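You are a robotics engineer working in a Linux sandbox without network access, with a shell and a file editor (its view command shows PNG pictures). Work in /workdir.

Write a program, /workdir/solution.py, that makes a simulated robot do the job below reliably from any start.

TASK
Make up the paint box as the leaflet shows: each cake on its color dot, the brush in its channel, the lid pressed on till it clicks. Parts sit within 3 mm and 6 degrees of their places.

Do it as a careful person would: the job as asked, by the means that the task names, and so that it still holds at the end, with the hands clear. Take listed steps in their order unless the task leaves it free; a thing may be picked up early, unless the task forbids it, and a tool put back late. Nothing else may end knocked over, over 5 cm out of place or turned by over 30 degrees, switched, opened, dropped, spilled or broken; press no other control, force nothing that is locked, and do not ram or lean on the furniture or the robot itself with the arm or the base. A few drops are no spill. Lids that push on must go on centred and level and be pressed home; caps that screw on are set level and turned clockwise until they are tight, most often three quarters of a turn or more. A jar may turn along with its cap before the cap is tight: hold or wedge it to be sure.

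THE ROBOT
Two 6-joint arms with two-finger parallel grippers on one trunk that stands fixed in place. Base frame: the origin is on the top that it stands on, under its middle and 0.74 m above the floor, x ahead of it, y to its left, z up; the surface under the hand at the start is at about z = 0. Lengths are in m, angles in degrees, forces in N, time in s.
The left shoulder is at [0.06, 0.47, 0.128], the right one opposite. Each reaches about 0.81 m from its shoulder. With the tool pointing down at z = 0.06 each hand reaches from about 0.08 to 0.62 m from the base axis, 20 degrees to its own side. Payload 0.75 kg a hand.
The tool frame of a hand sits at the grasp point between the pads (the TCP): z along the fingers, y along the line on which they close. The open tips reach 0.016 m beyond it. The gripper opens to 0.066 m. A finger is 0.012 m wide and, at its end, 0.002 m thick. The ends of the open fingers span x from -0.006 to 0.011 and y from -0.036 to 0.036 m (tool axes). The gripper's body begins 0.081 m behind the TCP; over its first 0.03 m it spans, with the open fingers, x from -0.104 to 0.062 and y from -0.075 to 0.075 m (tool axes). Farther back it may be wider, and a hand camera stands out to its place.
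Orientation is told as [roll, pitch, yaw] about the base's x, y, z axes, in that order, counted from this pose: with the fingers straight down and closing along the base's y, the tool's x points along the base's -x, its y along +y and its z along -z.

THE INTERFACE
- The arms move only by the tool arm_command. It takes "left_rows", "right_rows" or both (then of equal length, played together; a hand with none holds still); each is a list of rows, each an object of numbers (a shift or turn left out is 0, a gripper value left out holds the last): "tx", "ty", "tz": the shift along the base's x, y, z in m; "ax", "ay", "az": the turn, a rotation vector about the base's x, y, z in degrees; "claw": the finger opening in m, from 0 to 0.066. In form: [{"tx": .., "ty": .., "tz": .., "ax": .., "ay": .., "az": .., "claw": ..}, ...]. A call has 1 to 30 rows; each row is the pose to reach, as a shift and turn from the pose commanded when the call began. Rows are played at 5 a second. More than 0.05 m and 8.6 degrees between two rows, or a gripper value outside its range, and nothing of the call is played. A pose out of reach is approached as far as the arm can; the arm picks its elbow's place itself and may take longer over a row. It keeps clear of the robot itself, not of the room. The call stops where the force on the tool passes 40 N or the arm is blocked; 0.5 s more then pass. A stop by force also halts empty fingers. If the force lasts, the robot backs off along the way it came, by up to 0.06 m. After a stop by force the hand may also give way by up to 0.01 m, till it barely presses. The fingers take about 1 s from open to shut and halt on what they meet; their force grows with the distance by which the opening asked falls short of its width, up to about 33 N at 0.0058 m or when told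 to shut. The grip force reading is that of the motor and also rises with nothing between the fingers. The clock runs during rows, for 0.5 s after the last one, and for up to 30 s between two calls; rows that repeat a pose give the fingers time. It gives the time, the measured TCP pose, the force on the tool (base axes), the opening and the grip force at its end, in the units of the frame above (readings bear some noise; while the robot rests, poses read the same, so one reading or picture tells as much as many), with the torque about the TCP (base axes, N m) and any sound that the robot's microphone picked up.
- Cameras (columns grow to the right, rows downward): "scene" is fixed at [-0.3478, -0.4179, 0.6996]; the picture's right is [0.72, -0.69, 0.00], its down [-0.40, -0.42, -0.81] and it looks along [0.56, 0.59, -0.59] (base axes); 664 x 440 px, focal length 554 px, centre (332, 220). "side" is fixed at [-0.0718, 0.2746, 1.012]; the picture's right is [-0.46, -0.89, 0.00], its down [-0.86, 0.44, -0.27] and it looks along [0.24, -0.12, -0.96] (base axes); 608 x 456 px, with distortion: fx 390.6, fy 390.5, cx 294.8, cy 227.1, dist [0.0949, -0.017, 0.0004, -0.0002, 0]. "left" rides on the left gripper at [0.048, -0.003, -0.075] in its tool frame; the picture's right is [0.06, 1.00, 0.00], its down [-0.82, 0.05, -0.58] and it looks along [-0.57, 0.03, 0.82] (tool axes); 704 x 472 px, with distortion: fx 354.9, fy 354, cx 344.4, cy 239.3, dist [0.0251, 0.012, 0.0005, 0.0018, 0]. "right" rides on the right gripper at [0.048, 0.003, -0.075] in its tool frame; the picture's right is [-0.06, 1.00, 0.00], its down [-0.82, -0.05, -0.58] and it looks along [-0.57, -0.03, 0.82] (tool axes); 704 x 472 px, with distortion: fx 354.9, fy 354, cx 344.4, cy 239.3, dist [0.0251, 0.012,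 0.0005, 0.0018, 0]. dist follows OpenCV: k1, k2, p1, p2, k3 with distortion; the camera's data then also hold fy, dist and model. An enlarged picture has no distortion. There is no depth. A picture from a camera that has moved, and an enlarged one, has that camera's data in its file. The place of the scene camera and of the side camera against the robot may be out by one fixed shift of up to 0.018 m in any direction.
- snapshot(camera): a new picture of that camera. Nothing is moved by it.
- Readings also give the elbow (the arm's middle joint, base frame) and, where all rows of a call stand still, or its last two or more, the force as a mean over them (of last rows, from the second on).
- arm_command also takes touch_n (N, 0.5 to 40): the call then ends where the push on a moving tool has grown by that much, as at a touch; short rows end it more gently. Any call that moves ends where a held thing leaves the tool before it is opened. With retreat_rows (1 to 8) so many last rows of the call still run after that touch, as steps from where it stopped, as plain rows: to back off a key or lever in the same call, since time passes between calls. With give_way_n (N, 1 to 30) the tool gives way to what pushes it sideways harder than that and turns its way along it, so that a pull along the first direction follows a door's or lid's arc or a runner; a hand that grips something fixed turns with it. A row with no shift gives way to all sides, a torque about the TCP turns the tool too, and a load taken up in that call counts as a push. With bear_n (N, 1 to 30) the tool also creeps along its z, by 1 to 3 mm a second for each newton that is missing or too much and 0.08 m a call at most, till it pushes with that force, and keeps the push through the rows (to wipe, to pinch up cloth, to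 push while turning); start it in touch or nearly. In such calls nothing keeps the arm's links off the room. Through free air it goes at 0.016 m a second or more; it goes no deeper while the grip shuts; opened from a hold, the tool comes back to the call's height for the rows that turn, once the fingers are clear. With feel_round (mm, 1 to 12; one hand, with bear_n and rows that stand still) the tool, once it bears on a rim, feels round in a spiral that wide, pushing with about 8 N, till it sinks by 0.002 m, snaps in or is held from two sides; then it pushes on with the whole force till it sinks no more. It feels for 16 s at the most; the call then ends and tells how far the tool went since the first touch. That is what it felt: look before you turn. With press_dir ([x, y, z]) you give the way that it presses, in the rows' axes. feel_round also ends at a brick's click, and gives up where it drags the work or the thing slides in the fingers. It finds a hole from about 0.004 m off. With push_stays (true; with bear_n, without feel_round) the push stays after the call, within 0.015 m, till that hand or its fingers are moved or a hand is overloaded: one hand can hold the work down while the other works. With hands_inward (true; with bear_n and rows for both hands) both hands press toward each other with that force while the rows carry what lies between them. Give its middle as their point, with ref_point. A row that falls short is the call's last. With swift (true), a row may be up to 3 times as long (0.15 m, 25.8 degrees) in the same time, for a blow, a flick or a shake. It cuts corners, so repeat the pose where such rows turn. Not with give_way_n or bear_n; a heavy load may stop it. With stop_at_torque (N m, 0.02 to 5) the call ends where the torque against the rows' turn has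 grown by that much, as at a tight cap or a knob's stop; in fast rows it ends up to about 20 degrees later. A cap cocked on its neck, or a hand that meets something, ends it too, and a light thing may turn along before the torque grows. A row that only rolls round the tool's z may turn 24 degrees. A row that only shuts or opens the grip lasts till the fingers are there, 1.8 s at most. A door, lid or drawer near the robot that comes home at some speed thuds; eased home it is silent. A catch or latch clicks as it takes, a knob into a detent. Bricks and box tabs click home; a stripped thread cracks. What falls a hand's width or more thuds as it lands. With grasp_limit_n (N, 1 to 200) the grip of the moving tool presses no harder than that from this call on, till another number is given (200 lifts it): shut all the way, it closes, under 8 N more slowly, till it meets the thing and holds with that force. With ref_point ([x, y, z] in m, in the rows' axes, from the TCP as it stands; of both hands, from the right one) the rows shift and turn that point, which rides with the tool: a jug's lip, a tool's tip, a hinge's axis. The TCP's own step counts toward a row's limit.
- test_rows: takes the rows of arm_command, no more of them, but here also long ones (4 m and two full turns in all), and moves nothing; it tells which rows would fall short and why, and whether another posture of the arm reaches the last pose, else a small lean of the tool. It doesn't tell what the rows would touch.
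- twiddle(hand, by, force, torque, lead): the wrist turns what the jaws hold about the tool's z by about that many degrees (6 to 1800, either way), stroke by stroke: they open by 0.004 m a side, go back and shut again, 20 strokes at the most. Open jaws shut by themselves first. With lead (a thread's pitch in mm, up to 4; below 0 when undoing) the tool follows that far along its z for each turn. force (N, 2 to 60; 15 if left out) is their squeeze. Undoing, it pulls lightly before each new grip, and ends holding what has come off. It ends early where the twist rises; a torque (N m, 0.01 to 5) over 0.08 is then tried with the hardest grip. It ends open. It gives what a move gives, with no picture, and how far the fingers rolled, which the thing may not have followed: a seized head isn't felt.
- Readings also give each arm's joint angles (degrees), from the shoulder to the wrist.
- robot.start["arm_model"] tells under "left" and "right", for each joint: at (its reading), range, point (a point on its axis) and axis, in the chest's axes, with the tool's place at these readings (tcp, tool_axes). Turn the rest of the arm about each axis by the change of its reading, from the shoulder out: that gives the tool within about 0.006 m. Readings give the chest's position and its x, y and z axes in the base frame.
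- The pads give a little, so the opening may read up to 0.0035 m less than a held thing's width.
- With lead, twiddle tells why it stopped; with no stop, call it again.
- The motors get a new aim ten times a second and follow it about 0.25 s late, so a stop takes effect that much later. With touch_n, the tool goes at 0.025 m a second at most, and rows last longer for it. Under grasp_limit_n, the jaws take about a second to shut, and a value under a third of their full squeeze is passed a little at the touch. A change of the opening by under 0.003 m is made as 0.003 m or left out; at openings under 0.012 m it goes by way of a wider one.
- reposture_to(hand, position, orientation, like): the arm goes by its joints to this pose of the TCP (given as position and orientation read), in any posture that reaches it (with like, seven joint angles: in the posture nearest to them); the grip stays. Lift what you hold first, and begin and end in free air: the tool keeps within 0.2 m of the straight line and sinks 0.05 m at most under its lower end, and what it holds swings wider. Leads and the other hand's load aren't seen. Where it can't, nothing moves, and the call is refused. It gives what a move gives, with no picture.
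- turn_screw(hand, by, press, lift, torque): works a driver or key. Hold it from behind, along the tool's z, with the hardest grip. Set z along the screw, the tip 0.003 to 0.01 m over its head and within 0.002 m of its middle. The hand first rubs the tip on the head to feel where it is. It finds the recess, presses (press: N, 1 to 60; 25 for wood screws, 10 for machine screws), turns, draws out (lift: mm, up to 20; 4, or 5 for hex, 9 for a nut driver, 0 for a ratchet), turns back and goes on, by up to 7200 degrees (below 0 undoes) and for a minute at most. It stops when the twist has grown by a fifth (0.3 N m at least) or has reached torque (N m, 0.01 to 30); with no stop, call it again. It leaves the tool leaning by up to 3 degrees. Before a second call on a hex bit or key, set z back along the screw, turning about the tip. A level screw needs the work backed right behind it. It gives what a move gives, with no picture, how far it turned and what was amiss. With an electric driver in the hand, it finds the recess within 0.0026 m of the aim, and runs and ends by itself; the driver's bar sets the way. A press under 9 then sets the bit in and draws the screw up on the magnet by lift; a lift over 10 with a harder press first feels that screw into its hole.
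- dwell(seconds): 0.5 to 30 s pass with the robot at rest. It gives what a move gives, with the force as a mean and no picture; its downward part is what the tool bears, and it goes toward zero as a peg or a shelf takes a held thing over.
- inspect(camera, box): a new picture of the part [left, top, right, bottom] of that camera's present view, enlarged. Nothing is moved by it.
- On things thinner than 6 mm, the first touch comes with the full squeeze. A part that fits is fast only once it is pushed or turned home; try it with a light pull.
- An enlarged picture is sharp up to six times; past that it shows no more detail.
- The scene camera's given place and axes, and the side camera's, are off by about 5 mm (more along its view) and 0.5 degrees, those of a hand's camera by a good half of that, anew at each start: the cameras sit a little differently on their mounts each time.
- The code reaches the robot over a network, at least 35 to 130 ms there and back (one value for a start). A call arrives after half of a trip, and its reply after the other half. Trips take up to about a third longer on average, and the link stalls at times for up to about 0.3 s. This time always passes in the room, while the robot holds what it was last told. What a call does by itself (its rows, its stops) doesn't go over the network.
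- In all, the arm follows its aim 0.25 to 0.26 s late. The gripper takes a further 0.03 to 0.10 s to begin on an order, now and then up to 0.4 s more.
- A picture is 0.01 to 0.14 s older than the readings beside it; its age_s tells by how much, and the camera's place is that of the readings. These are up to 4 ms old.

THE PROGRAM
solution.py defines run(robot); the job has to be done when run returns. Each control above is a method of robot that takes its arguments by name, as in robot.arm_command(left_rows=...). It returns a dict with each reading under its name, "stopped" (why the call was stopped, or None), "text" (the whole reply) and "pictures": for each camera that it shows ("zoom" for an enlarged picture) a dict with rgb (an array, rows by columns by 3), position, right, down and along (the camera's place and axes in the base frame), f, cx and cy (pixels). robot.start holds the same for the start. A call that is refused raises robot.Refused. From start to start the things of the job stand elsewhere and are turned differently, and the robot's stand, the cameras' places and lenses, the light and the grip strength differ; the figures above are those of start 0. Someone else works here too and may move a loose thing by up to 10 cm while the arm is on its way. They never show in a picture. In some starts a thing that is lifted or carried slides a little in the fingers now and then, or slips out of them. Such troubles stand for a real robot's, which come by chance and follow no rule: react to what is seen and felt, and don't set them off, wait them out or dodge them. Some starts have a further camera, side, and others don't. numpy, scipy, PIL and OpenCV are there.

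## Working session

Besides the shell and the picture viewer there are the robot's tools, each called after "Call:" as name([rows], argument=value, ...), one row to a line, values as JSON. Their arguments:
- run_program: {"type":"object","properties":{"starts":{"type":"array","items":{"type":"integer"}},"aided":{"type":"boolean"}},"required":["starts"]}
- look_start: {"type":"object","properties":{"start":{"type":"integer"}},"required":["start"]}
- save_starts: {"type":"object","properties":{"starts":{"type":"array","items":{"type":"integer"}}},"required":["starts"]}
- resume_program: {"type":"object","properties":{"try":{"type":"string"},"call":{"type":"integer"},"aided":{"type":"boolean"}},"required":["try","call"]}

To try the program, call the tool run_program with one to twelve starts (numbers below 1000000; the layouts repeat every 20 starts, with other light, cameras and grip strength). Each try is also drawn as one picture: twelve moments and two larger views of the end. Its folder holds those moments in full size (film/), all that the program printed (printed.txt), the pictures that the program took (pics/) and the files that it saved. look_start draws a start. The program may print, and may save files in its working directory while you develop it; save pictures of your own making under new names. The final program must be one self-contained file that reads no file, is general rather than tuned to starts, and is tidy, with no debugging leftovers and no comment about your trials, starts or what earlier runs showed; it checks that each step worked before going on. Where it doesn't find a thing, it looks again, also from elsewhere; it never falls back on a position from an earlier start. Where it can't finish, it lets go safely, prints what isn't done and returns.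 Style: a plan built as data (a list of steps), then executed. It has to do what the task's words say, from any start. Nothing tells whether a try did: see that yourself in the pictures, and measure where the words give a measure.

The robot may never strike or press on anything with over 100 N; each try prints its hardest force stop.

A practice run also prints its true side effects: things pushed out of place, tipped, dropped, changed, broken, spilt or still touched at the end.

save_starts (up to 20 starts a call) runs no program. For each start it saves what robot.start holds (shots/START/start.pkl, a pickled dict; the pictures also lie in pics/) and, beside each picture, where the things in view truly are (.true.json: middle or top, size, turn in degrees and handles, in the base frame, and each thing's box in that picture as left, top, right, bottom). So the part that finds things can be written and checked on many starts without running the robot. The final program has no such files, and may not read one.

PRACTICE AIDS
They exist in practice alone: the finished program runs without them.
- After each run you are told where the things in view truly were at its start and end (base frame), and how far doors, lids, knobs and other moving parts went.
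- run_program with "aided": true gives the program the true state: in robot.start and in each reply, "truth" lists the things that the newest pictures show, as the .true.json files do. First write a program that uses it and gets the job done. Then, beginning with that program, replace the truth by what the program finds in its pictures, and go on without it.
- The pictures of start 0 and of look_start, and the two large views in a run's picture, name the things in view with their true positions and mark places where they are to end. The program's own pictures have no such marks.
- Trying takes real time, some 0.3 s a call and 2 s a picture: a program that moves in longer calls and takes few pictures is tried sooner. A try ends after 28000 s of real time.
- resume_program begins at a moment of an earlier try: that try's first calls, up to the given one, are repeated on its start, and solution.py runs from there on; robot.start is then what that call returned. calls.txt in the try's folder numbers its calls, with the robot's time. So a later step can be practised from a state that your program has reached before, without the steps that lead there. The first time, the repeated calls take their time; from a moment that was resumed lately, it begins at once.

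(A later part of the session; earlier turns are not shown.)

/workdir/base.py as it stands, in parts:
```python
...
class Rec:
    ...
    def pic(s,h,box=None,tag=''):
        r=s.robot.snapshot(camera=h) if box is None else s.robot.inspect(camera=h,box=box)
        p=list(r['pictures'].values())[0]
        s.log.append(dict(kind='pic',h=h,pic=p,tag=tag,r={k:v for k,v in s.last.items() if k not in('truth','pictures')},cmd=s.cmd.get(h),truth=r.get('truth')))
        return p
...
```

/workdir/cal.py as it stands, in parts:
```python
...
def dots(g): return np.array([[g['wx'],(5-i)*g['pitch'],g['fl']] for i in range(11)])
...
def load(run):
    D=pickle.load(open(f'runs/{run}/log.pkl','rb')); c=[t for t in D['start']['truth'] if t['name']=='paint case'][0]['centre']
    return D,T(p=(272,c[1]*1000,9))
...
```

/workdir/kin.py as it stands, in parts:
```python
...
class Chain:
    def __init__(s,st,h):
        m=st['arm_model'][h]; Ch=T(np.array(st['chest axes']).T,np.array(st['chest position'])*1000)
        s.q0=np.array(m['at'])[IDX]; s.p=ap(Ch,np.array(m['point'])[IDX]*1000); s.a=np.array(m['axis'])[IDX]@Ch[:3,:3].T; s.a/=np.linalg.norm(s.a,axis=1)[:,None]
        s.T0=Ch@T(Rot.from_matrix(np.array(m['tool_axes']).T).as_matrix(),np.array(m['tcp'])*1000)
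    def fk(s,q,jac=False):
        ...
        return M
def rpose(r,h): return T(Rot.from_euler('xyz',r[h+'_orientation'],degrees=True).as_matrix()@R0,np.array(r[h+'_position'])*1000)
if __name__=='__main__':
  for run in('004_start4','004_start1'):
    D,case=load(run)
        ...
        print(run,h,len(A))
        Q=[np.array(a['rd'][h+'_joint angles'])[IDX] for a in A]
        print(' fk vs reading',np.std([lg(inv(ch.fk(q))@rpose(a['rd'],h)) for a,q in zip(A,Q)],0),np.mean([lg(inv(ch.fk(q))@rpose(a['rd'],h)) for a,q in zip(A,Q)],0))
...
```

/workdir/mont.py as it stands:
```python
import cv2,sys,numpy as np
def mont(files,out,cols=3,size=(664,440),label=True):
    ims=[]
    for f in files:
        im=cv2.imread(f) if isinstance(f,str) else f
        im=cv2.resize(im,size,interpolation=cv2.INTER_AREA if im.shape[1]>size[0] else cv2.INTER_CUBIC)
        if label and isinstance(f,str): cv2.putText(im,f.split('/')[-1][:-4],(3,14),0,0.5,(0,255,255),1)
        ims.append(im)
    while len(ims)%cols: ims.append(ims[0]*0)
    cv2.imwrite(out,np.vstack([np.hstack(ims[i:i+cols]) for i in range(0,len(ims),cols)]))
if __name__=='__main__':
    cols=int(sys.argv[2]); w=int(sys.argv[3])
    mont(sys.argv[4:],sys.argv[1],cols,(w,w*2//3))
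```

View /workdir/v/a.png

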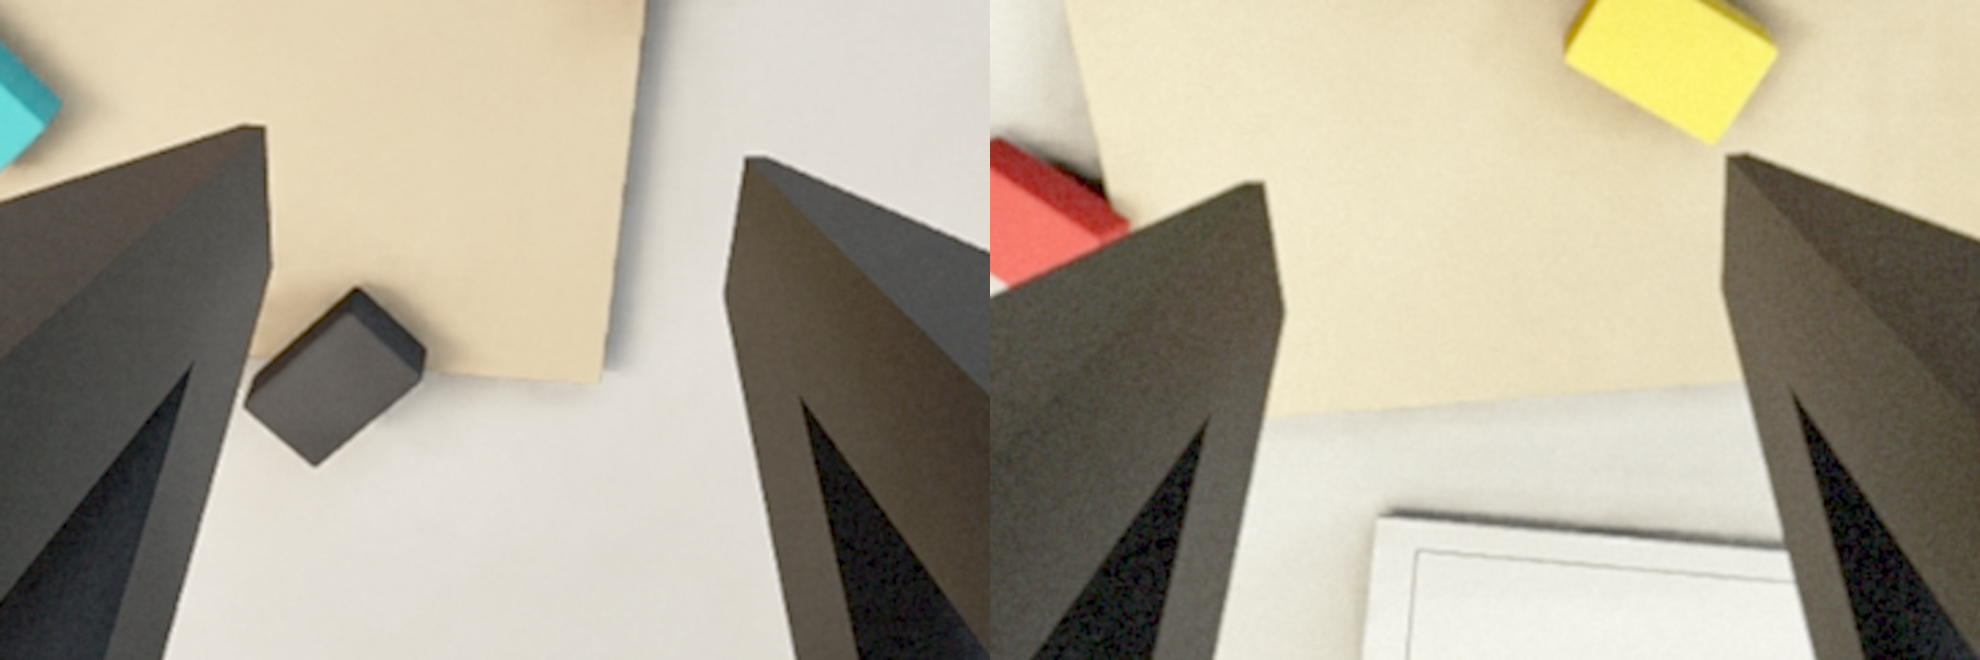

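```bash
mkdir -p /workdir/src; cd /workdir/src; cat > a_geo.py <<'E'
"""Make up the paint box: cakes on their dots, brush in its channel, lid pressed on.

Each arm first calibrates itself on the case with its hand camera.  Every grasp and
every placement is then aimed by fitting the known shapes of the parts to fresh
pictures, and is checked before the next one.  Lengths are in mm, angles in degrees.
"""
import itertools
import math

import cv2
import numpy as np

# ------------------------------------------------------------------ geometry

X, Y, Z = np.eye(3)
DOWN = np.diag([-1.0, 1.0, -1.0])
SIGNS = np.array(list(itertools.product((-1.0, 1.0), repeat=3)))
inv = np.linalg.inv
norm = np.linalg.norm


class Trouble(Exception):
    """A step didn't work out; the message says what was seen or felt."""


def turn(vector):
    """Rotation matrix of a rotation vector."""
    return cv2.Rodrigues(np.radians(np.asarray(vector, float)))[0]


def turn_vector(rotation):
    return np.degrees(cv2.Rodrigues(np.ascontiguousarray(rotation))[0].ravel())


def frame(position=(0, 0, 0), rotation=np.eye(3)):
    pose = np.eye(4)
    pose[:3, :3], pose[:3, 3] = rotation, position
    return pose


def nudge(six):
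    return frame(six[:3], turn(six[3:]))


def moved(pose, shift=(0, 0, 0), spin=(0, 0, 0)):
    """The pose shifted, and turned about its own origin, in the outer frame's axes."""
    return frame(pose[:3, 3] + shift, turn(spin) @ pose[:3, :3])


def gap(goal, pose):
    """The shift and the turn that take the pose to the goal."""
    return np.r_[goal[:3, 3] - pose[:3, 3], turn_vector(goal[:3, :3] @ pose[:3, :3].T)]


def carry(pose, points):
    return np.asarray(points) @ pose[:3, :3].T + pose[:3, 3]


def unit(vectors):
    return vectors / np.maximum(norm(vectors, axis=-1, keepdims=True), 1e-9)


def angle(a, b):
    return math.degrees(math.acos(np.clip(unit(a) @ unit(b), -1, 1)))


def heading(vector):
    return math.degrees(math.atan2(vector[1], vector[0]))


def along(start, end, count):
    """Points spread evenly over a segment."""
    share = (np.arange(count)[:, None] + 0.5) / count
    return np.asarray(start, float) * (1 - share) + np.asarray(end, float) * share


def box_distance(points, pose, half):
    """Distance from each point to a box; below 0 inside it."""
    beyond = np.abs(carry(inv(pose), points)) - half
    return norm(np.maximum(beyond, 0), axis=-1) + np.minimum(beyond.max(-1), 0)


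def hidden(points, eye, pose, half):
    """Which points a box hides from the eye."""
    local = inv(pose)
    start = carry(local, points)
    way = carry(local, eye) - start
    way[np.abs(way) < 1e-9] = 1e-9
    a, b = (-np.asarray(half) - start) / way, (np.asarray(half) - start) / way
    enter, leave = np.minimum(a, b).max(1), np.maximum(a, b).min(1)
    return (enter < leave) & (leave > 0)


def solve(misfit, start, spread, scale=1.0, rounds=4):
    """Robust least squares; the unknowns are expected within `spread` of zero."""
    x = np.array(start, float)
    firmness = 1 / np.asarray(spread, float) ** 2
    for _ in range(rounds):
        errors = misfit(x)
        slopes = np.array([misfit(x + step) - errors for step in np.eye(len(x)) * 0.01]).T * 100
        weighted = slopes.T / (1 + (errors / scale) ** 2)
        x -= np.linalg.solve(weighted @ slopes + np.diag(firmness), weighted @ errors + firmness * x)
    return x


E
cat > b_view.py <<'E'
# ------------------------------------------------------------------ pictures

DARKER = (-0.58, -0.58, -0.58)      # how the colour changes going outward over an edge
BRIGHTER = (0.58, 0.58, 0.58)
TO_WOOD = (1.2, 0.0, -1.2)
ANY = (0.0, 0.0, 0.0)

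# Outline of a finger as the camera sees it: x, distance outward from the pad, z (tip frame).
FINGER = np.array([[5.2, 0, 0], [5.2, 2, 0], [-5.2, 0, 0], [-17, 0, -60], [18, 0, -60], [19, 26, -45]])


def camera_pose(picture):
    axes = np.c_[picture["right"], picture["down"], picture["along"]]
    return frame(np.array(picture["position"]) * 1000, turn(turn_vector(axes)))


class Edges:
    """Points on a part's edges, with the edge's way, its outward side and its contrast."""

    def __init__(self, rows=()):
        self.rows = np.vstack([np.zeros((0, 12)), *rows])
        self.points, self.ways, self.outward, self.contrast = np.split(self.rows, 4, axis=1)

    @staticmethod
    def line(start, end, outward, contrast, count):
        rest = np.r_[unit(np.subtract(end, start)), outward, contrast]
        return np.c_[along(start, end, count), np.tile(rest, (count, 1))]

    def only(self, keep):
        return Edges([self.rows[keep]])


class Hits:
    """Where the edges of a part were found in a view."""

    def __init__(self, view, points, pixels, normals, sought):
        self.view, self.points, self.pixels, self.normals = view, points, pixels, normals
        self.sought = sought

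    def misfit(self, pose, eye=None):
        """Distances in pixels from the edges of the part at this pose."""
        return ((self.view.project(carry(pose, self.points), eye) - self.pixels) * self.normals).sum(1)


class View:
    """An undistorted picture of a hand camera, with the hand's place and opening."""

    def __init__(self, picture, joints, eye, tip, opening):
        self.rgb = cv2.GaussianBlur(picture["rgb"].astype(np.float32), (0, 0), 0.8)
        self.size = np.array(self.rgb.shape[1::-1])
        self.f = picture["f"]
        self.centre = np.array([picture["cx"], picture["cy"]]) - 0.5
        self.joints, self.eye, self.tip, self.opening = joints, eye, tip, opening
        self.hsv = cv2.cvtColor(self.rgb / 255, cv2.COLOR_RGB2HSV)
        self.fingers = self.finger_mask()

    def project(self, points, eye=None):
        eye = self.eye if eye is None else eye
        local = (np.asarray(points) - eye[:3, 3]) @ eye[:3, :3]
        return local[..., :2] / np.maximum(local[..., 2:], 1.0) * self.f + self.centre

    def on_plane(self, pixels, height):
        """The points at this height that the pixels show."""
        flat = (np.atleast_2d(pixels) - self.centre) / self.f
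        rays = np.c_[flat, np.ones(len(flat))] @ self.eye[:3, :3].T
        return self.eye[:3, 3] + rays * (height - self.eye[2, 3]) / np.minimum(rays[:, 2:], -0.05)

    def scale(self, point):
        """Pixels to the mm at a point."""
        return self.f / max((point - self.eye[:3, 3]) @ self.eye[:3, 2], 20.0)

    def shape(self, points):
        """Mask of the convex hull of some points."""
        mask = np.zeros(self.size[::-1], np.uint8)
        corners = np.clip(self.project(points), -2e4, 2e4) * 8
        cv2.fillConvexPoly(mask, cv2.convexHull(corners.round().astype(np.int32)), 1, cv2.LINE_8, 3)
        return mask

    def finger_mask(self):
        mask = np.zeros(self.size[::-1], np.uint8)
        for side in (-1, 1):
            outline = (FINGER + Y * self.opening / 2) * (1, side, 1)
            mask |= self.shape(carry(self.tip, outline))
        return mask

    def shows(self, points, margin=3):
        """Which points lie in the picture and clear of the fingers by so many pixels."""
        pixels = self.project(points)
        covered = cv2.dilate(self.fingers, np.ones((2 * int(margin) + 1,) * 2, np.uint8))
        u, v = np.clip(pixels.round().astype(int), 0, self.size - 1).T
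        return ((pixels > margin) & (pixels < self.size - 1 - margin)).all(1) & (covered[v, u] == 0)

    def sample(self, pixels):
        pixels = np.asarray(pixels, np.float32)
        grid = pixels if pixels.ndim == 3 else pixels[None]
        colours = cv2.remap(self.rgb, grid[..., 0], grid[..., 1], cv2.INTER_LINEAR,
                            borderMode=cv2.BORDER_REPLICATE)
        return colours.reshape(*pixels.shape[:-1], 3)

    def seek(self, edges, pose, reach, least=5.0):
        """Look across each edge point, up to `reach` pixels, for the step in colour."""
        if not len(edges.points):
            return Hits(self, np.zeros((0, 3)), np.zeros((0, 2)), np.zeros((0, 2)), 0)
        pixels = self.project(carry(pose, edges.points))
        ways = self.project(carry(pose, edges.points + 0.1 * edges.ways)) - pixels
        out = self.project(carry(pose, edges.points + 0.1 * edges.outward)) - pixels
        normals = unit(np.c_[ways[:, 1], -ways[:, 0]])
        normals *= np.where((normals * out).sum(1) < 0, -1, 1)[:, None]
        steps = np.arange(-math.ceil(reach) - 2, math.ceil(reach) + 2.1, 0.5)
        lines = pixels[:, None] + normals[:, None] * steps[:, None]
        profile = sum(self.sample(lines + unit(ways)[:, None] * k) for k in (-1.5, 0, 1.5)) / 3
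        change, steps = profile[:, 3:] - profile[:, :-3], steps[:-3] + 0.75
        strength = np.where(edges.contrast.any(1)[:, None],
                            (change * edges.contrast[:, None]).sum(2), norm(change, axis=2))
        before, here, after = strength[:, :-2], strength[:, 1:-1], strength[:, 2:]
        peaks = here * ((here >= before) & (here > after)) * np.exp(-0.5 * (steps[1:-1] / reach) ** 2)
        best = np.arange(len(pixels)), peaks.argmax(1)
        bend = np.minimum(before[best] - 2 * here[best] + after[best], -1e-6)
        offset = steps[1:-1][best[1]] + np.clip(0.25 * (before[best] - after[best]) / bend, -0.5, 0.5)
        found = (peaks[best] > 0) & (here[best] > least) & (np.abs(offset) <= reach)
        pixels = pixels + normals * offset[:, None]
        return Hits(self, edges.points[found], pixels[found], normals[found], len(found))


def track(views, edges_in, pose, spread, reaches, least=5.0):
    """Fit a part's pose to its edges.  `spread` is how far it may be off, in its own axes.

    Returns the pose and the share of the edge points that agree with it.
    """
    x = np.zeros(6)
    for reach in reaches:
        now = pose @ nudge(x)
        scales = [view.scale(now[:3, 3]) for view in views]
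        hits = [view.seek(edges_in(view, now), now, max(reach * scale, 2.0), least)
                for view, scale in zip(views, scales)]

        def misfit(six):
            return np.concatenate([found.misfit(pose @ nudge(six)) for found in hits]) / 1.5

        x = solve(misfit, x, spread, scale=max(0.5, 0.2 * reach * max(scales)), rounds=3)
    pose = pose @ nudge(x)
    close = sum((np.abs(found.misfit(pose)) < max(1.2, 0.3 * scale)).sum()
                for found, scale in zip(hits, scales))
    return pose, close / max(sum(found.sought for found in hits), 12)


E
cat > c_arm.py <<'E'
# ------------------------------------------------------------------ arms

USED = [0, 1, 3, 4, 5, 6]                               # the six joints among the seven readings
TIP = frame((3.0, 0.0, 15.0))                           # middle between the fingertips, from the TCP
PLAY = np.array([0.19, 0.8, 0.42, 0.13, 0.18, 0.2])     # half of each joint's friction dead band
OFFSET_SPREAD = np.r_[[1.5] * 5, 2.5, [0.15] * 2, [0.4] * 2, [0.7] * 3, [0.3] * 3]
WIDE = 66.0


class Arm:
    """One arm: calibrated kinematics, and moves that make up for the joints' friction.

    Poses are those of the tip frame: the tool's axes, set between the ends of the fingers.
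    """

    def __init__(self, robot, name):
        self.robot, self.name = robot, name
        self.side = 1 if name == "left" else -1
        start = robot.start
        model = start["arm_model"][name]
        chest = frame(np.array(start["chest position"]) * 1000, np.array(start["chest axes"]).T)
        self.rest = np.array(model["at"])[USED]
        self.limits = np.array(model["range"])[USED]
        self.pivots = carry(chest, np.array(model["point"])[USED] * 1000)
        self.axes = unit(np.array(model["axis"])[USED] @ chest[:3, :3].T)
        tool_axes = turn(turn_vector(chest[:3, :3] @ np.array(model["tool_axes"]).T))
        self.home = frame(carry(chest, np.array(model["tcp"]) * 1000), tool_axes)
        picture = start["pictures"][name]
        self.lens = picture["f"], np.array([picture["cx"], picture["cy"]])
        self.frame_size = np.array(picture["rgb"].shape[1::-1])
        self.told_mount = inv(self.home) @ camera_pose(picture)
        self.mount = inv(TIP) @ self.told_mount         # the camera in the tip frame
        self.offsets = np.zeros(len(OFFSET_SPREAD))     # joint zeros, sag, and the hand's seat
        self.base = np.eye(4)
        self.joints = self.rest.copy()
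        self.aim = self.rest.copy()                     # the joint angles that were last asked for
        self.slack = np.zeros(6)                        # where the aim stands within the dead band
        self.opening = self.claw = WIDE
        self.reply = start

    # -- kinematics

    def chain(self, joints):
        """The TCP by the nominal model, with the joints' axes and pivots."""
        rotation, shift, axes, pivots = np.eye(3), np.zeros(3), [], []
        for axis, pivot, change in zip(self.axes, self.pivots, joints - self.rest):
            axes.append(rotation @ axis)
            pivots.append(rotation @ pivot + shift)
            rotation = rotation @ turn(axis * change)
            shift = pivots[-1] - rotation @ pivot
        return frame(shift, rotation) @ self.home, np.array(axes), np.array(pivots)

    def tip_at(self, joints, offsets=None):
        """Where the fingertips truly are at these joint readings."""
        offsets = self.offsets if offsets is None else offsets
        tcp, axes, pivots = self.chain(joints)
        masses = np.array([pivots[1] + pivots[2], pivots[2] + pivots[4], pivots[4] + tcp[:3, 3]]) / 2
        levers = np.array([masses[min(j - 1, 2):].sum(0) - (3 - min(j - 1, 2)) * pivots[j]
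                           for j in range(1, 5)])
        loads = 0.0075 * (axes[1:5, 1] * levers[:, 0] - axes[1:5, 0] * levers[:, 1])
        bent = joints + offsets[:6] + np.r_[0, offsets[6:10] * loads, 0]
        return self.base @ self.chain(bent)[0] @ TIP @ nudge(offsets[10:])

    def rates(self, joints, point=None):
        """Shift of a point of the hand, and turn, for one degree of each joint."""
        tcp, axes, pivots = self.chain(joints)
        point = tcp[:3, 3] if point is None else point
        return np.r_[np.radians(np.cross(axes, point - pivots).T), axes.T]

    def joints_for(self, goal, seed, model=None):
        """Joint readings that bring the tip (or `model`) to the goal; None if there are none."""
        joints = np.array(seed, float)
        for _ in range(40):
            now = (model or self.tip_at)(joints)
            error = gap(goal, now)
            if np.abs(error).max() < 0.005:
                return joints
            step = np.linalg.lstsq(self.rates(joints, now[:3, 3]), error, rcond=1e-5)[0]
            joints += step / max(1.0, np.abs(step).max() / 20)
        return None

    def posture(self, goal):
        """The elbow-up posture for a tip pose, if it lies well within the joints' ranges."""
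        bearing = heading(goal[:3, 3] - self.pivots[0]) - heading(self.home[:3, 3] - self.pivots[0])
        seed = np.array([self.rest[0] + bearing * self.axes[0, 2], 15, 90, 0, 75, 0])
        error = gap(goal, self.chain(seed)[0])
        seed[5] = error[5] * np.sign(self.axes[5, 2])
        joints = self.joints_for(goal, seed)
        if joints is None:
            return None
        joints[5] = (joints[5] + 180) % 360 - 180
        inside = (joints > self.limits[:, 0] + 6) & (joints < self.limits[:, 1] - 6)
        return joints if inside.all() and joints[2] > 32 and joints[4] > 15 else None

    @property
    def tip(self):
        return self.tip_at(self.joints)

    # -- readings

    def note(self, tcp):
        """Take in a reading of the TCP, which is finer than those of the joints."""
        joints = self.joints_for(tcp, self.joints, lambda q: self.chain(q)[0])
        if joints is not None:
            self.joints = joints

    def look(self, points=None, margin=0.0):
        """A picture, enlarged to the given points and so many mm round them."""
        low, high = np.zeros(2), self.frame_size.astype(float)
        if points is not None:
            local = carry(inv(self.tip @ self.mount), np.atleast_2d(points))
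            depth = np.maximum(local[:, 2:], 20)
            pixels = local[:, :2] / depth * self.lens[0] + self.lens[1]
            rim = margin * self.lens[0] / depth
            first, last = (pixels - rim).min(0), (pixels + rim).max(0)
            span = self.frame_size * np.clip(((last - first) / self.frame_size).max(), 0.18, 1)
            low = np.clip((first + last - span) / 2, 0, self.frame_size - span)
            high = low + span
        box = [int(round(value)) for value in (*low, *high)]
        picture = self.robot.inspect(camera=self.name, box=box)["pictures"]["zoom"]
        self.note(camera_pose(picture) @ inv(self.told_mount))
        tip = self.tip
        return View(picture, self.joints.copy(), tip @ self.mount, tip, self.opening)

    # -- moves

    def play(self, aims, claw=None, **options):
        """Play rows given as joint aims, and keep track of the aim and of the dead bands."""
        if claw is not None:
            self.claw = float(np.clip(claw, 0, WIDE))
        for first in range(0, len(aims), 30):
            part = aims[first:first + 30]
            origin, before = self.chain(self.aim)[0], self.joints
            rows = [dict(zip(("tx", "ty", "tz", "ax", "ay", "az", "claw"), map(float, values)))
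                    for values in self.rows(part, origin)]
            self.reply = self.robot.arm_command(**{self.name + "_rows": rows}, **options)
            self.read()
            if self.reply["stopped"]:
                self.aim, self.slack = self.joints.copy(), np.zeros(6)
                return self.reply["stopped"]
            self.slack = np.clip(self.slack + (part[-1] - self.aim) - (self.joints - before), -PLAY, PLAY)
            self.aim = part[-1].copy()
        return None

    def rows(self, aims, origin):
        return [np.r_[gap(self.chain(aim)[0], origin) * np.repeat((0.001, 1), 3), self.claw / 1000]
                for aim in aims]

    def read(self):
        told = {key: self.reply[f"{self.name}_{key}"]
                for key in ("position", "orientation", "joint angles", "gripper_width")}
        roll, pitch, yaw = told["orientation"]
        self.joints = np.array(told["joint angles"])[USED]
        self.note(frame(np.array(told["position"]) * 1000,
                        turn(Z * yaw) @ turn(Y * pitch) @ turn(X * roll) @ DOWN))
        self.opening = told["gripper_width"] * 1000

    def steer(self, path, hold=1, relax=True, least=0.0, **options):
        """Take the joints along a path: each aim leads by the dead band, and rests in its middle."""
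        aims, last = [], self.joints
        centre = self.aim - self.slack - self.joints
        ways = np.zeros(6)
        for joints in path:
            change = joints - last
            ways = np.where(np.abs(change) > np.maximum(least, 1e-3), np.sign(change), ways)
            aims.append(np.where(ways == 0, self.joints, joints) + centre + ways * PLAY)
            last = joints
        aims += [aims[-1]] * hold
        if relax:
            aims.append(aims[-1] - ways * PLAY)
        stopped = self.play(aims, **options)
        if not stopped:
            self.slack = np.zeros(6) if relax else np.where(ways == 0, self.slack, ways * PLAY)
        return stopped

    def route(self, goals, pace):
        """Joint path along straight lines through tip poses; the wrist turns the way that is open."""
        path, pose, joints = [], self.tip, self.joints
        for goal in goals:
            end = self.posture(goal)
            if end is None:
                raise Trouble(f"the {self.name} hand can't reach {goal[:3, 3].round()}")
            step = gap(goal, pose)
            count = math.ceil(max(norm(step[:3]) / pace, norm(step[3:]) / 6, 1,
                                  np.abs(end - joints).max() / 6.5))
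            first = joints
            for share in np.arange(1, count + 1) / count:
                between = first + (end - first) * share
                target = frame(pose[:3, 3] + step[:3] * share, self.tip_at(between)[:3, :3])
                joints = self.joints_for(target, between)
                joints = between if joints is None else joints
                path.append(joints)
            pose = goal
        return path

    def go(self, *goals, pace=28.0, hold=1, **options):
        """Move through tip poses, to within a few mm."""
        stopped = self.steer(self.route(goals, pace), hold=hold, **options)
        if stopped:
            raise Trouble(f"the {self.name} hand was stopped: {stopped}")

    def settle(self, goal, within=0.6, height=1.0, spin=0.6, point=(0, 0, 0), tries=8):
        """Close in on a tip pose till `point` of the hand is this near to its place."""
        for attempt in range(tries + 1):
            tip = self.tip
            shift, twist = carry(goal, point) - carry(tip, point), gap(goal, tip)[3:]
            if norm(shift[:2]) < within and abs(shift[2]) < height and norm(twist) < max(spin, 1.2) \
                    and abs(twist[2]) < spin:
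                return True
            if attempt == tries:
                return False
            weights = 1 / np.array([within, within, height, 1.2, 1.2, spin])
            rates = self.rates(self.joints, carry(tip, point)) * weights[:, None]
            step = sparse_step(rates, np.r_[shift, twist] * weights)
            if self.steer([self.joints + step], hold=2):
                raise Trouble(f"the {self.name} hand met something: {self.reply['stopped']}")

    def grip(self, opening, **options):
        self.play([self.aim] * 3, claw=opening, **options)
        return self.opening


def sparse_step(rates, error):
    """A joint step that removes a weighted error; as each joint that moves adds scatter, few do."""
    best = None
    for chosen in itertools.product((False, True), repeat=6):
        columns = rates * chosen
        step = np.linalg.lstsq(columns, error, rcond=None)[0]
        scatter = 0.03 + 0.07 * PLAY + 0.08 * np.abs(step)
        cost = norm(columns @ step - error) ** 2 + ((norm(columns, axis=0) * scatter) ** 2).sum()
        if any(chosen) and (best is None or cost < best[0]):
            best = cost, step * chosen
    return best[1]


E
cat > d_case.py <<'E'
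# ------------------------------------------------------------------ the case

COLOURS = ["white", "yellow", "orange", "red", "pink", "purple", "blue", "teal", "green", "brown", "black"]
# hue from and to, saturation from and to, value from and to
TINTS = {
    "yellow": (41, 64, 0.68, 1.0, 0.35, 1.0),
    "orange": (13, 34, 0.72, 1.0, 0.42, 1.0),
    "red": (-14, 11, 0.68, 1.0, 0.25, 1.0),
    "pink": (312, 352, 0.22, 0.72, 0.3, 1.0),
    "purple": (252, 295, 0.45, 1.0, 0.12, 1.0),
    "blue": (212, 248, 0.5, 1.0, 0.12, 1.0),
    "teal": (158, 195, 0.45, 1.0, 0.15, 1.0),
    "green": (92, 145, 0.45, 1.0, 0.12, 1.0),
}
BOARD = 9.0                                 # height of the board's top
# The case's frame lies under its middle, with x across it toward the wells and y toward white.
CASE_HALF = np.array([29.0, 136.5])
WALL_HALF = np.array([25.6, 133.3])
FLANGE, FLOOR, RIM = 2.5, 3.0, 8.0
WELL_HALF = np.array([16.2, 10.6])
CHANNEL, CHANNEL_HALF = -17.4, np.array([5.9, 93.2])
DOT_RADIUS = 6.4
DOTS = np.array([[7.1, 120.0 - 24 * k, 3.5] for k in range(11)])
CAKE_HALF = np.array([15.5, 10.0, 6.5])


def well(colour):
    """Pose of a seated cake in the case's frame."""
    return frame((*DOTS[COLOURS.index(colour), :2], FLOOR + CAKE_HALF[2]))


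def tinted(view, colour):
    first, last, *bounds = TINTS[colour]
    hue, rest = view.hsv[..., 0], view.hsv[..., 1:]
    return ((hue - first) % 360 < last - first) & ((rest >= bounds[::2]) & (rest <= bounds[1::2])).all(2)


def find_dots(view):
    """The row of dots in a view, as {well number: pixel}; the camera's pose may be well out."""
    spots = []
    for colour in TINTS:
        count, _, stats, middles = cv2.connectedComponentsWithStats(tinted(view, colour).astype(np.uint8))
        for (_, _, width, height, area), pixel in zip(stats[1:], middles[1:]):
            if area < max(20, 0.55 * width * height):
                continue
            place, right, below = view.on_plane(pixel + [[0, 0], [1, 0], [0, 1]], BOARD + FLOOR)
            size = area * norm(np.cross(right - place, below - place)) / (math.pi * DOT_RADIUS ** 2)
            if 0.55 < size < 1.6:
                spots.append((COLOURS.index(colour), pixel, place))
    best = {}
    for (a, _, first), (b, _, second) in itertools.combinations(spots, 2):
        if a != b and 20 < norm(second - first) / abs(b - a) < 28:
            row = {k: pixel for k, pixel, place in spots
                   if norm(first + (second - first) * (k - a) / (b - a) - place) < 3}
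            best = max(best, row, key=len)
    return best if len(best) >= 3 else {}


def case_from_dots(view, dots):
    numbers = np.array(list(dots))
    places = view.on_plane(np.array(list(dots.values())), BOARD + FLOOR)
    rotation = turn(Z * (heading(places[numbers.argmin()] - places[numbers.argmax()]) - 90))
    return frame(np.r_[(places.mean(0) - rotation @ DOTS[numbers].mean(0))[:2], BOARD], rotation)


def case_edges(view, case, filled=(), others=(), ribs=True):
    """The edges of the case that a view shows; `others` are boxes (pose, half) in the way."""
    eye = carry(inv(case), view.eye[:3, 3])
    rows = []
    for axis, side in itertools.product((0, 1), (-1, 1)):
        out, way = np.eye(3)[axis] * side, np.eye(3)[1 - axis]
        corners = [(CASE_HALF, 0.0), (CASE_HALF, FLANGE), (WALL_HALF, RIM)]
        half, height = max(corners, key=lambda c: (c[0][axis] - eye @ out) / (eye[2] - c[1]))
        middle, span = out * half[axis] + Z * height, way * (half[1 - axis] - 3)
        rows.append(Edges.line(middle - span, middle + span, out, TO_WOOD, (50, 12)[axis]))
    spokes = np.array([turn(Z * a)[0] for a in range(0, 360, 24)])
    for colour, dot in zip(COLOURS, DOTS):
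        if colour not in filled:
            ring = dot + spokes * DOT_RADIUS
            at_rim = ring + (eye - ring) * (RIM - dot[2]) / (eye[2] - dot[2])
            in_sight = (np.abs(at_rim - dot)[:, :2] < WELL_HALF - 1).all(1)
            rows.append(np.c_[ring, np.cross(Z, spokes), spokes, np.zeros_like(ring)][in_sight])
            for side in (-1, 1):
                middle = np.array([dot[0], dot[1] + side * WELL_HALF[1], RIM])
                if ribs and (middle - eye)[1] * side > 0.2 * eye[2]:
                    rows.append(Edges.line(middle - X * 14, middle + X * 14, -Y * side, DARKER, 6))
    edges = Edges(rows)
    points = carry(case, edges.points)
    keep = view.shows(points, 4 + view.f / 120)
    for pose, half in [*others, *((case @ well(colour), CAKE_HALF) for colour in filled)]:
        keep &= ~hidden(points, view.eye[:3, 3], pose, half + 1.2)
    return edges.only(keep)


def fit_arm(arm, views, case):
    """Calibrate an arm on pictures of the case.  Returns the case's pose as this arm finds it."""
    sightings = [(view, dots) for view, dots in ((view, find_dots(view)) for view in views) if dots]
    spread = np.r_[OFFSET_SPREAD, 10, 10, 3]
    x = np.r_[arm.offsets, 0, 0, 0]

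    def placed(x):
        return case @ frame((x[-3], x[-2], 0), turn(Z * x[-1]))

    def eye(view, x):
        return arm.tip_at(view.joints, x[:-3]) @ arm.mount

    def dot_misfit(x):
        return np.concatenate([(view.project(carry(placed(x), DOTS[list(dots)]), eye(view, x))
                                - list(dots.values())).ravel() for view, dots in sightings])

    def edge_misfit(x):
        return np.concatenate([found.misfit(placed(x), eye(found.view, x)) for found in hits]) / 3

    for scale in (50, 8, 2):
        x = solve(dot_misfit, x, spread, scale, rounds=2)
    for reach in (6, 4, 3):
        for view in views:
            view.eye = eye(view, x)
        hits = [view.seek(case_edges(view, placed(x), ribs=False), placed(x), reach) for view in views]
        x = solve(edge_misfit, x, spread, reach / 10, rounds=2)
    arm.offsets = x[:-3]
    return placed(x), 3 * np.median(np.abs(edge_misfit(x)))


E
cd ..; cat > lib.py <<'E'
import glob,pickle,os
for _f in sorted(glob.glob('/workdir/src/[a-y]_*.py')): exec(compile(open(_f).read(),_f,'exec'))
np.set_printoptions(precision=2,suppress=True,linewidth=200)
class Fake:
    def __init__(s,start): s.start=start
def mkview(arm,p,opening):
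    arm.note(camera_pose(p)@inv(arm.told_mount)); tip=arm.tip
    if 'dist' in p:
        c=np.array([p['cx']-.5,p['cy']-.5]); K=np.array([[p['f'],0,c[0]],[0,p['fy'],c[1]],[0,0,1]]); K2=K.copy(); K2[1,1]=p['f']
        p=dict(p,rgb=cv2.undistort(p['rgb'],K,np.array(p['dist']),None,K2))
    return View(p,arm.joints.copy(),tip@arm.mount,tip,opening)
def bgr(v): return np.clip(v.rgb[...,::-1],0,255).astype(np.uint8).copy()
def dotsat(im,px,col=(0,0,255),r=1.2):
    for u in np.clip(px,-3000,3000): cv2.circle(im,tuple(int(a) for a in u*16),int(r*16),col,-1,16,4)
E
cat > t.py <<'E'
from lib import *
import time
out={}
for run in('004_start4','004_start1'):
  D=pickle.load(open(f'runs/{run}/log.pkl','rb'))
  for h in('left','right'):
    arm=Arm(Fake(D['start']),h); V=[]
    for e in D['log']:
        if e['kind']=='pic' and e['h']==h and e['tag']!='claw':
            arm.joints=np.array(e['r'][h+'_joint angles'])[USED]; V.append(mkview(arm,e['pic'],66)); V[-1].tag=e['tag']
    d=find_dots(V[0]); case=case_from_dots(V[0],d); t=time.time()
    OFFSET_SPREAD[10:13]=3
    case,err=fit_arm(arm,[v for v in V if not v.tag],case)
    print(run,h,[len(find_dots(v)) for v in V[:25]],case[:3,3],heading(case[:3,0]),err,time.time()-t,'\n',arm.offsets)
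    E=[]
    for v in V:
        v.tip=arm.tip_at(v.joints); v.eye=v.tip@arm.mount
        foot=carry(inv(case),v.tip[:3,3]); F=frame((7,np.clip(foot[1],-120,120),5))
        def ed(view,p): 
            e=case_edges(view,p@inv(F)); e.points-=F[:3,3]; return e
        p,sh=track([v],ed,case@F,[2,2,2,.5,.5,.5],[1.5,.8,.5]); E.append(np.r_[gap(p,case@F),sh])
    E=np.array(E); print('  std',E.std(0),'max',abs(E).max(0),'minshare',E[:,6].min())
    out[run,h]=arm.offsets
    if run=='004_start1' and h=='right':
        for v,e in zip(V,E): print('   ',v.tag,v.joints.round(),e)
pickle.dump(out,open('kin.pkl','wb'))
E
python3 t.py | sed 's/  */ /g'
```

```text
004_start4 left [8, 8, 8, 8, 8, 6, 7, 4, 8, 6, 8, 8, 5, 6, 4, 5, 8, 8, 8, 8, 8, 7, 7, 8, 8] [273.59 68.37 9. ] -0.07931040093460427 0.5098792692876195 5.978276968002319 
 [-0.65 -0.77 0.82 2.3 -0.72 1.57 0.04 -0.03 -0.35 0. -0.46 -1.92 0.76 -0.07 -0.1 -0.02]
 std [0.26 0.21 0.3 0.13 0.1 0.13 0.05] max [0.7 0.45 1.16 0.39 0.23 0.47 0.83] minshare 0.5538461538461539
004_start4 right [7, 6, 5, 5, 5, 6, 0, 0, 5, 6, 7, 6, 0, 0, 0, 0, 6, 7, 7, 4, 6, 8, 6, 5, 0] [273.92 72.77 9. ] 0.3151222268008957 0.723397749099673 5.783851623535156 
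 [-0.39 -0.35 0.33 1.31 0.09 0.64 0.02 -0.05 -0.22 -0.1 -1.25 -0.17 -4.12 0.28 0.37 0.01]
 std [0.3 0.18 0.46 0.11 0.08 0.25 0.03] max [0.82 0.57 1.21 0.33 0.25 0.43 0.76] minshare 0.6050955414012739
004_start1 left [8, 8, 8, 7, 8, 8, 4, 4, 8, 8, 8, 8, 4, 4, 0, 3, 8, 8, 8, 8, 6, 8, 8, 8, 8] [279.04 -32.37 9. ] 0.2593306236223144 0.46559350640748576 5.906985759735107 
 [-0.99 -0.5 0.01 2.33 -0.53 -0.14 -0.02 0.02 -0.13 0.11 0.85 0.66 2.21 -0.01 0.29 0. ]
 std [0.32 0.23 0.26 0.1 0.1 0.14 0.05] max [0.7 0.67 0.89 0.24 0.27 0.43 0.84] minshare 0.5488721804511278
004_start1 right [8, 8, 7, 7, 8, 7, 5, 4, 8, 7, 8, 8, 5, 5, 3, 4, 8, 8, 8, 8, 6, 8, 8, 8, 6] [274.38 -30.03 9. ] -0.09406600759820208 0.4055928406087529 6.0274131298065186 
 [-0.75 -0.57 0.21 2. 0.34 1.32 0.03 -0.04 -0.22 -0.07 3.68 0.51 -1.62 0.3 -0. 0.02]
 std [0.16 0.13 0.25 0.09 0.05 0.06 0.03] max [0.49 0.41 0.75 0.18 0.16 0.29 0.75] minshare 0.5693430656934306
 [63. 13. 83. 0. 84. 62.] [-0.04 -0.1 -0.27 0.05 0.1 -0.03 0.71]
 [63. 25. 81. 0. 75. 62.] [ 0.02 0.19 0.07 -0.1 0.06 -0.07 0.72]
 [62. 14. 84. 0. 84. 16.] [-0.08 -0.05 -0.27 -0.04 0.09 -0.1 0.7 ]
 [63. 26. 80. 0. 75. 18.] [-0.07 -0.1 -0.18 -0.04 0.04 -0.1 0.69]
 [ 60. 14. 84. 0. 84. -30.] [ 0.38 0.01 -0.73 0.09 0.03 -0.05 0.69]
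 [ 63. 26. 80. 0. 76. -27.] [ 0.26 -0.07 -0.59 0.17 0.04 -0.06 0.7 ]
 [ 59. 16. 81. 0. 86. -76.] [ 0.08 0.03 -0.36 -0.06 -0.04 -0.03 0.63]
 [ 64. 25. 80. 0. 76. -72.] [ 0.11 0. -0.49 0.05 -0.02 -0.05 0.57]
 [ 60. 14. 83. 0. 84. -31.] [ 0.25 0.08 -0.55 0.11 0.02 -0.07 0.69]
 [ 63. 26. 79. 0. 76. -27.] [ 0.07 0.16 -0.69 0.16 0.04 -0.04 0.7 ]
 [63. 15. 82. -0. 84. 62.] [ 0.17 -0.24 -0.34 0.04 0.1 0. 0.73]
 [63. 25. 80. -0. 75. 62.] [ 0.05 0.19 0.16 -0.12 0.07 -0.07 0.73]
 [ 63. 18. 79. -0. 86. 107.] [ 0.2 -0.01 -0.13 -0.09 0.06 -0.08 0.71]
 [ 63. 24. 81. -0. 75. 107.] [-0.07 0.07 -0.03 0.01 0.02 -0.05 0.73]
 [ 62. 20. 76. -1. 87. 151.] [-0. 0.01 -0.09 -0.08 0.01 -0.06 0.7 ]
 [ 63. 24. 81. -1. 75. 153.] [-0.04 0.13 -0.16 -0.06 -0.01 -0.1 0.7 ]
 [ 55. -0. 107. 13. 59. 49.] [ 0.21 -0.15 -0.12 0.04 0.09 -0.05 0.7 ]
 [54. 28. 67. 12. 94. 54.] [ 0.13 -0.05 -0.15 -0.04 0.03 -0.08 0.74]
 [ 69. 49. 29. -8. 121. 66.] [ 0.49 -0.05 -0.42 -0.09 0.07 0. 0.73]
 [ 76. 13. 88. -15. 78. 78.] [ 0.27 0.22 0.04 0.06 0.16 -0.01 0.73]
 [ 51. -1. 108. 15. 59. -45.] [ 0.23 0.41 -0.56 0.14 0.13 0.29 0.66]
 [ 53. 28. 69. 12. 93. -37.] [-0.22 0.16 -0.75 0.07 -0.05 -0.12 0.7 ]
 [ 67. 42. 48. -8. 109. -24.] [ 0.27 0.07 -0.4 0.02 0.05 -0.06 0.69]
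 [ 72. 14. 92. -14. 72. -14.] [ 0.4 0.25 -0.4 0.16 0.09 -0.01 0.69]
 [ 59. 15. 99. 0. 66. -32.] [-0.05 -0.03 -0.33 0.07 0.04 -0.1 0.67]
 zoom [ 59. 15. 100. 0. 66. -32.] [-0.1 -0.1 0.23 0.07 0.01 -0.11 0.72]
 zoom [ 59. 15. 99. 0. 66. -32.] [-0.07 -0.06 0.11 -0.01 -0.02 -0.12 0.68]
 small [ 58. 15. 101. 2. 66. -32.] [ 0.14 0. -0.41 0.13 -0.01 -0.06 0.7 ]
 small [ 58. 14. 103. 2. 63. -32.] [ 0.2 0.21 -0.25 0.16 -0.04 -0.07 0.7 ]
 small [ 58. 14. 102. 2. 66. -34.] [ 0.21 0.08 -0.21 0.18 -0.01 -0.07 0.7 ]
 small [ 58. 15. 99. 2. 68. -33.] [ 0.12 0.12 -0.06 0.04 -0.01 -0.1 0.7 ]
 small [ 57. 15. 98. 1. 69. -32.] [ 0.08 0.13 -0.34 0.1 -0.02 -0.09 0.71]
 small [ 57. 16. 98. -1. 71. -31.] [ 0.23 0.13 -0.39 0.17 -0.02 -0.08 0.71]
 small [ 58. 16. 98. -0. 70. -31.] [ 0.14 0.01 -0.5 0.12 -0. -0.08 0.71]
 small [ 57. 16. 97. -0. 71. -30.] [-0.12 0.33 -0.23 0.12 -0.02 -0.08 0.71]
 small [ 57. 17. 96. -2. 72. -30.] [-0.2 0.03 -0.33 0.15 -0.03 -0.08 0.71]
 small [ 56. 17. 96. -2. 73. -31.] [-0.12 0.14 -0.56 0.14 -0.04 -0.09 0.71]
 [57. 15. 99. 0. 67. 57.] [ 0.07 -0.07 -0.05 -0.04 0.05 -0.07 0.75]
 zoom [57. 15. 99. 0. 67. 57.] [ 0.05 -0.06 0.17 -0.11 0.04 -0.09 0.74]
```

```bash
cd /workdir; cat > t.py <<'E'
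from lib import *
from mont import mont
K=pickle.load(open('kin.pkl','rb')); S=[]
for run in('004_start4','004_start1'):
  D=pickle.load(open(f'runs/{run}/log.pkl','rb'))
  for h in('left','right'):
    arm=Arm(Fake(D['start']),h); V=[]
    for e in D['log']:
        if e['kind']=='pic' and e['h']==h and e['tag']=='claw' and e['r'][h+'_gripper_width']>.015:
            v=mkview(arm,e['pic'],e['r'][h+'_gripper_width']*1000); v.eye=TIP@nudge(K[run,h][10:])@arm.mount; V.append(v)
    S.append(V)
def edges(g,w):
    xn,xf,zt,a,b,c,t,yi=g; rows=[]
    for s in(-1,1):
        P=lambda x,y,z:np.array([x,s*(w/2+y),z+zt])
        rows+=[Edges.line(P(xn-1,0,0),P(xf+1,0,0),-s*Y,BRIGHTER,10),Edges.line(P(xf-a*.1,yi*.1,-2),P(xf-a,yi,-20),-s*Y,BRIGHTER,10),Edges.line(P(xn+b*.1,t+c*.1,-2),P(xn+b,t+c,-20),X,BRIGHTER,10),Edges.line(P(xn,.6,0),P(xn,1.4,0),X,BRIGHTER,3)]
    return Edges(rows)
g0=np.array([8,-2.5,15,4,5,9,2,0.]); x=np.zeros(8+24)
for reach in(20,20,12,8,5,4,3):
    H=[]
    for k,V in enumerate(S):
        for v in V:
            e=edges(g0+x[:8],v.opening); pose=nudge(x[8+6*k:14+6*k]); h=v.seek(e,pose,reach,25)
            H.append((k,v,[np.argmin(norm(e.points-p,axis=1)) for p in h.points],h))
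    def mis(x):
        out=[]
        for k,v,i,h in H: h.points=edges(g0+x[:8],v.opening).points[i]; out.append(h.misfit(nudge(x[8+6*k:14+6*k])))
        return np.concatenate(out)
    x=solve(mis,x,np.r_[[5]*8,[.5,.5,.5,.1,.1,.1]*4],reach/5,2)
    print(reach,np.median(abs(mis(x))),g0+x[:8])
print(x[8:].reshape(4,6))
ims=[]
for k,v,i,h in H[::5]:
    im=bgr(v); dotsat(im,v.project(carry(nudge(x[8+6*k:14+6*k]),edges(g0+x[:8],v.opening).points))); ims.append(im)
mont(ims[:2],'v/a.png',2,(704,472))
E
python3 t.py | sed 's/  */ /g'
```

```text
20 0.22610125392572708 [ 8.33 -1.36 16.33 6.85 3.97 8.86 1.74 1.74]
20 0.17664229361090106 [ 8.46 -1.59 16.36 6.52 3.96 8.98 1.46 1.75]
12 0.17130268898378284 [ 8.46 -1.59 16.36 6.53 3.93 9.02 1.47 1.75]
8 0.1684784627265351 [ 8.46 -1.59 16.35 6.55 3.93 9.04 1.48 1.76]
5 0.17016826137019547 [ 8.46 -1.58 16.34 6.57 3.93 9.03 1.48 1.76]
4 0.16884070677668236 [ 8.46 -1.58 16.34 6.57 3.92 9.04 1.49 1.76]
3 0.16778345458159427 [ 8.46 -1.58 16.34 6.58 3.91 9.05 1.5 1.76]
[[-0.16 0.02 -0.1 -0.18 -0.02 0.32]
 [-0.06 1.2 -0.38 0.03 0.03 -0.17]
 [ 0.37 -0.61 0.25 -0.05 -0.01 0.19]
 [-0.12 -1.43 0.24 0.1 -0. -0.1 ]]
```

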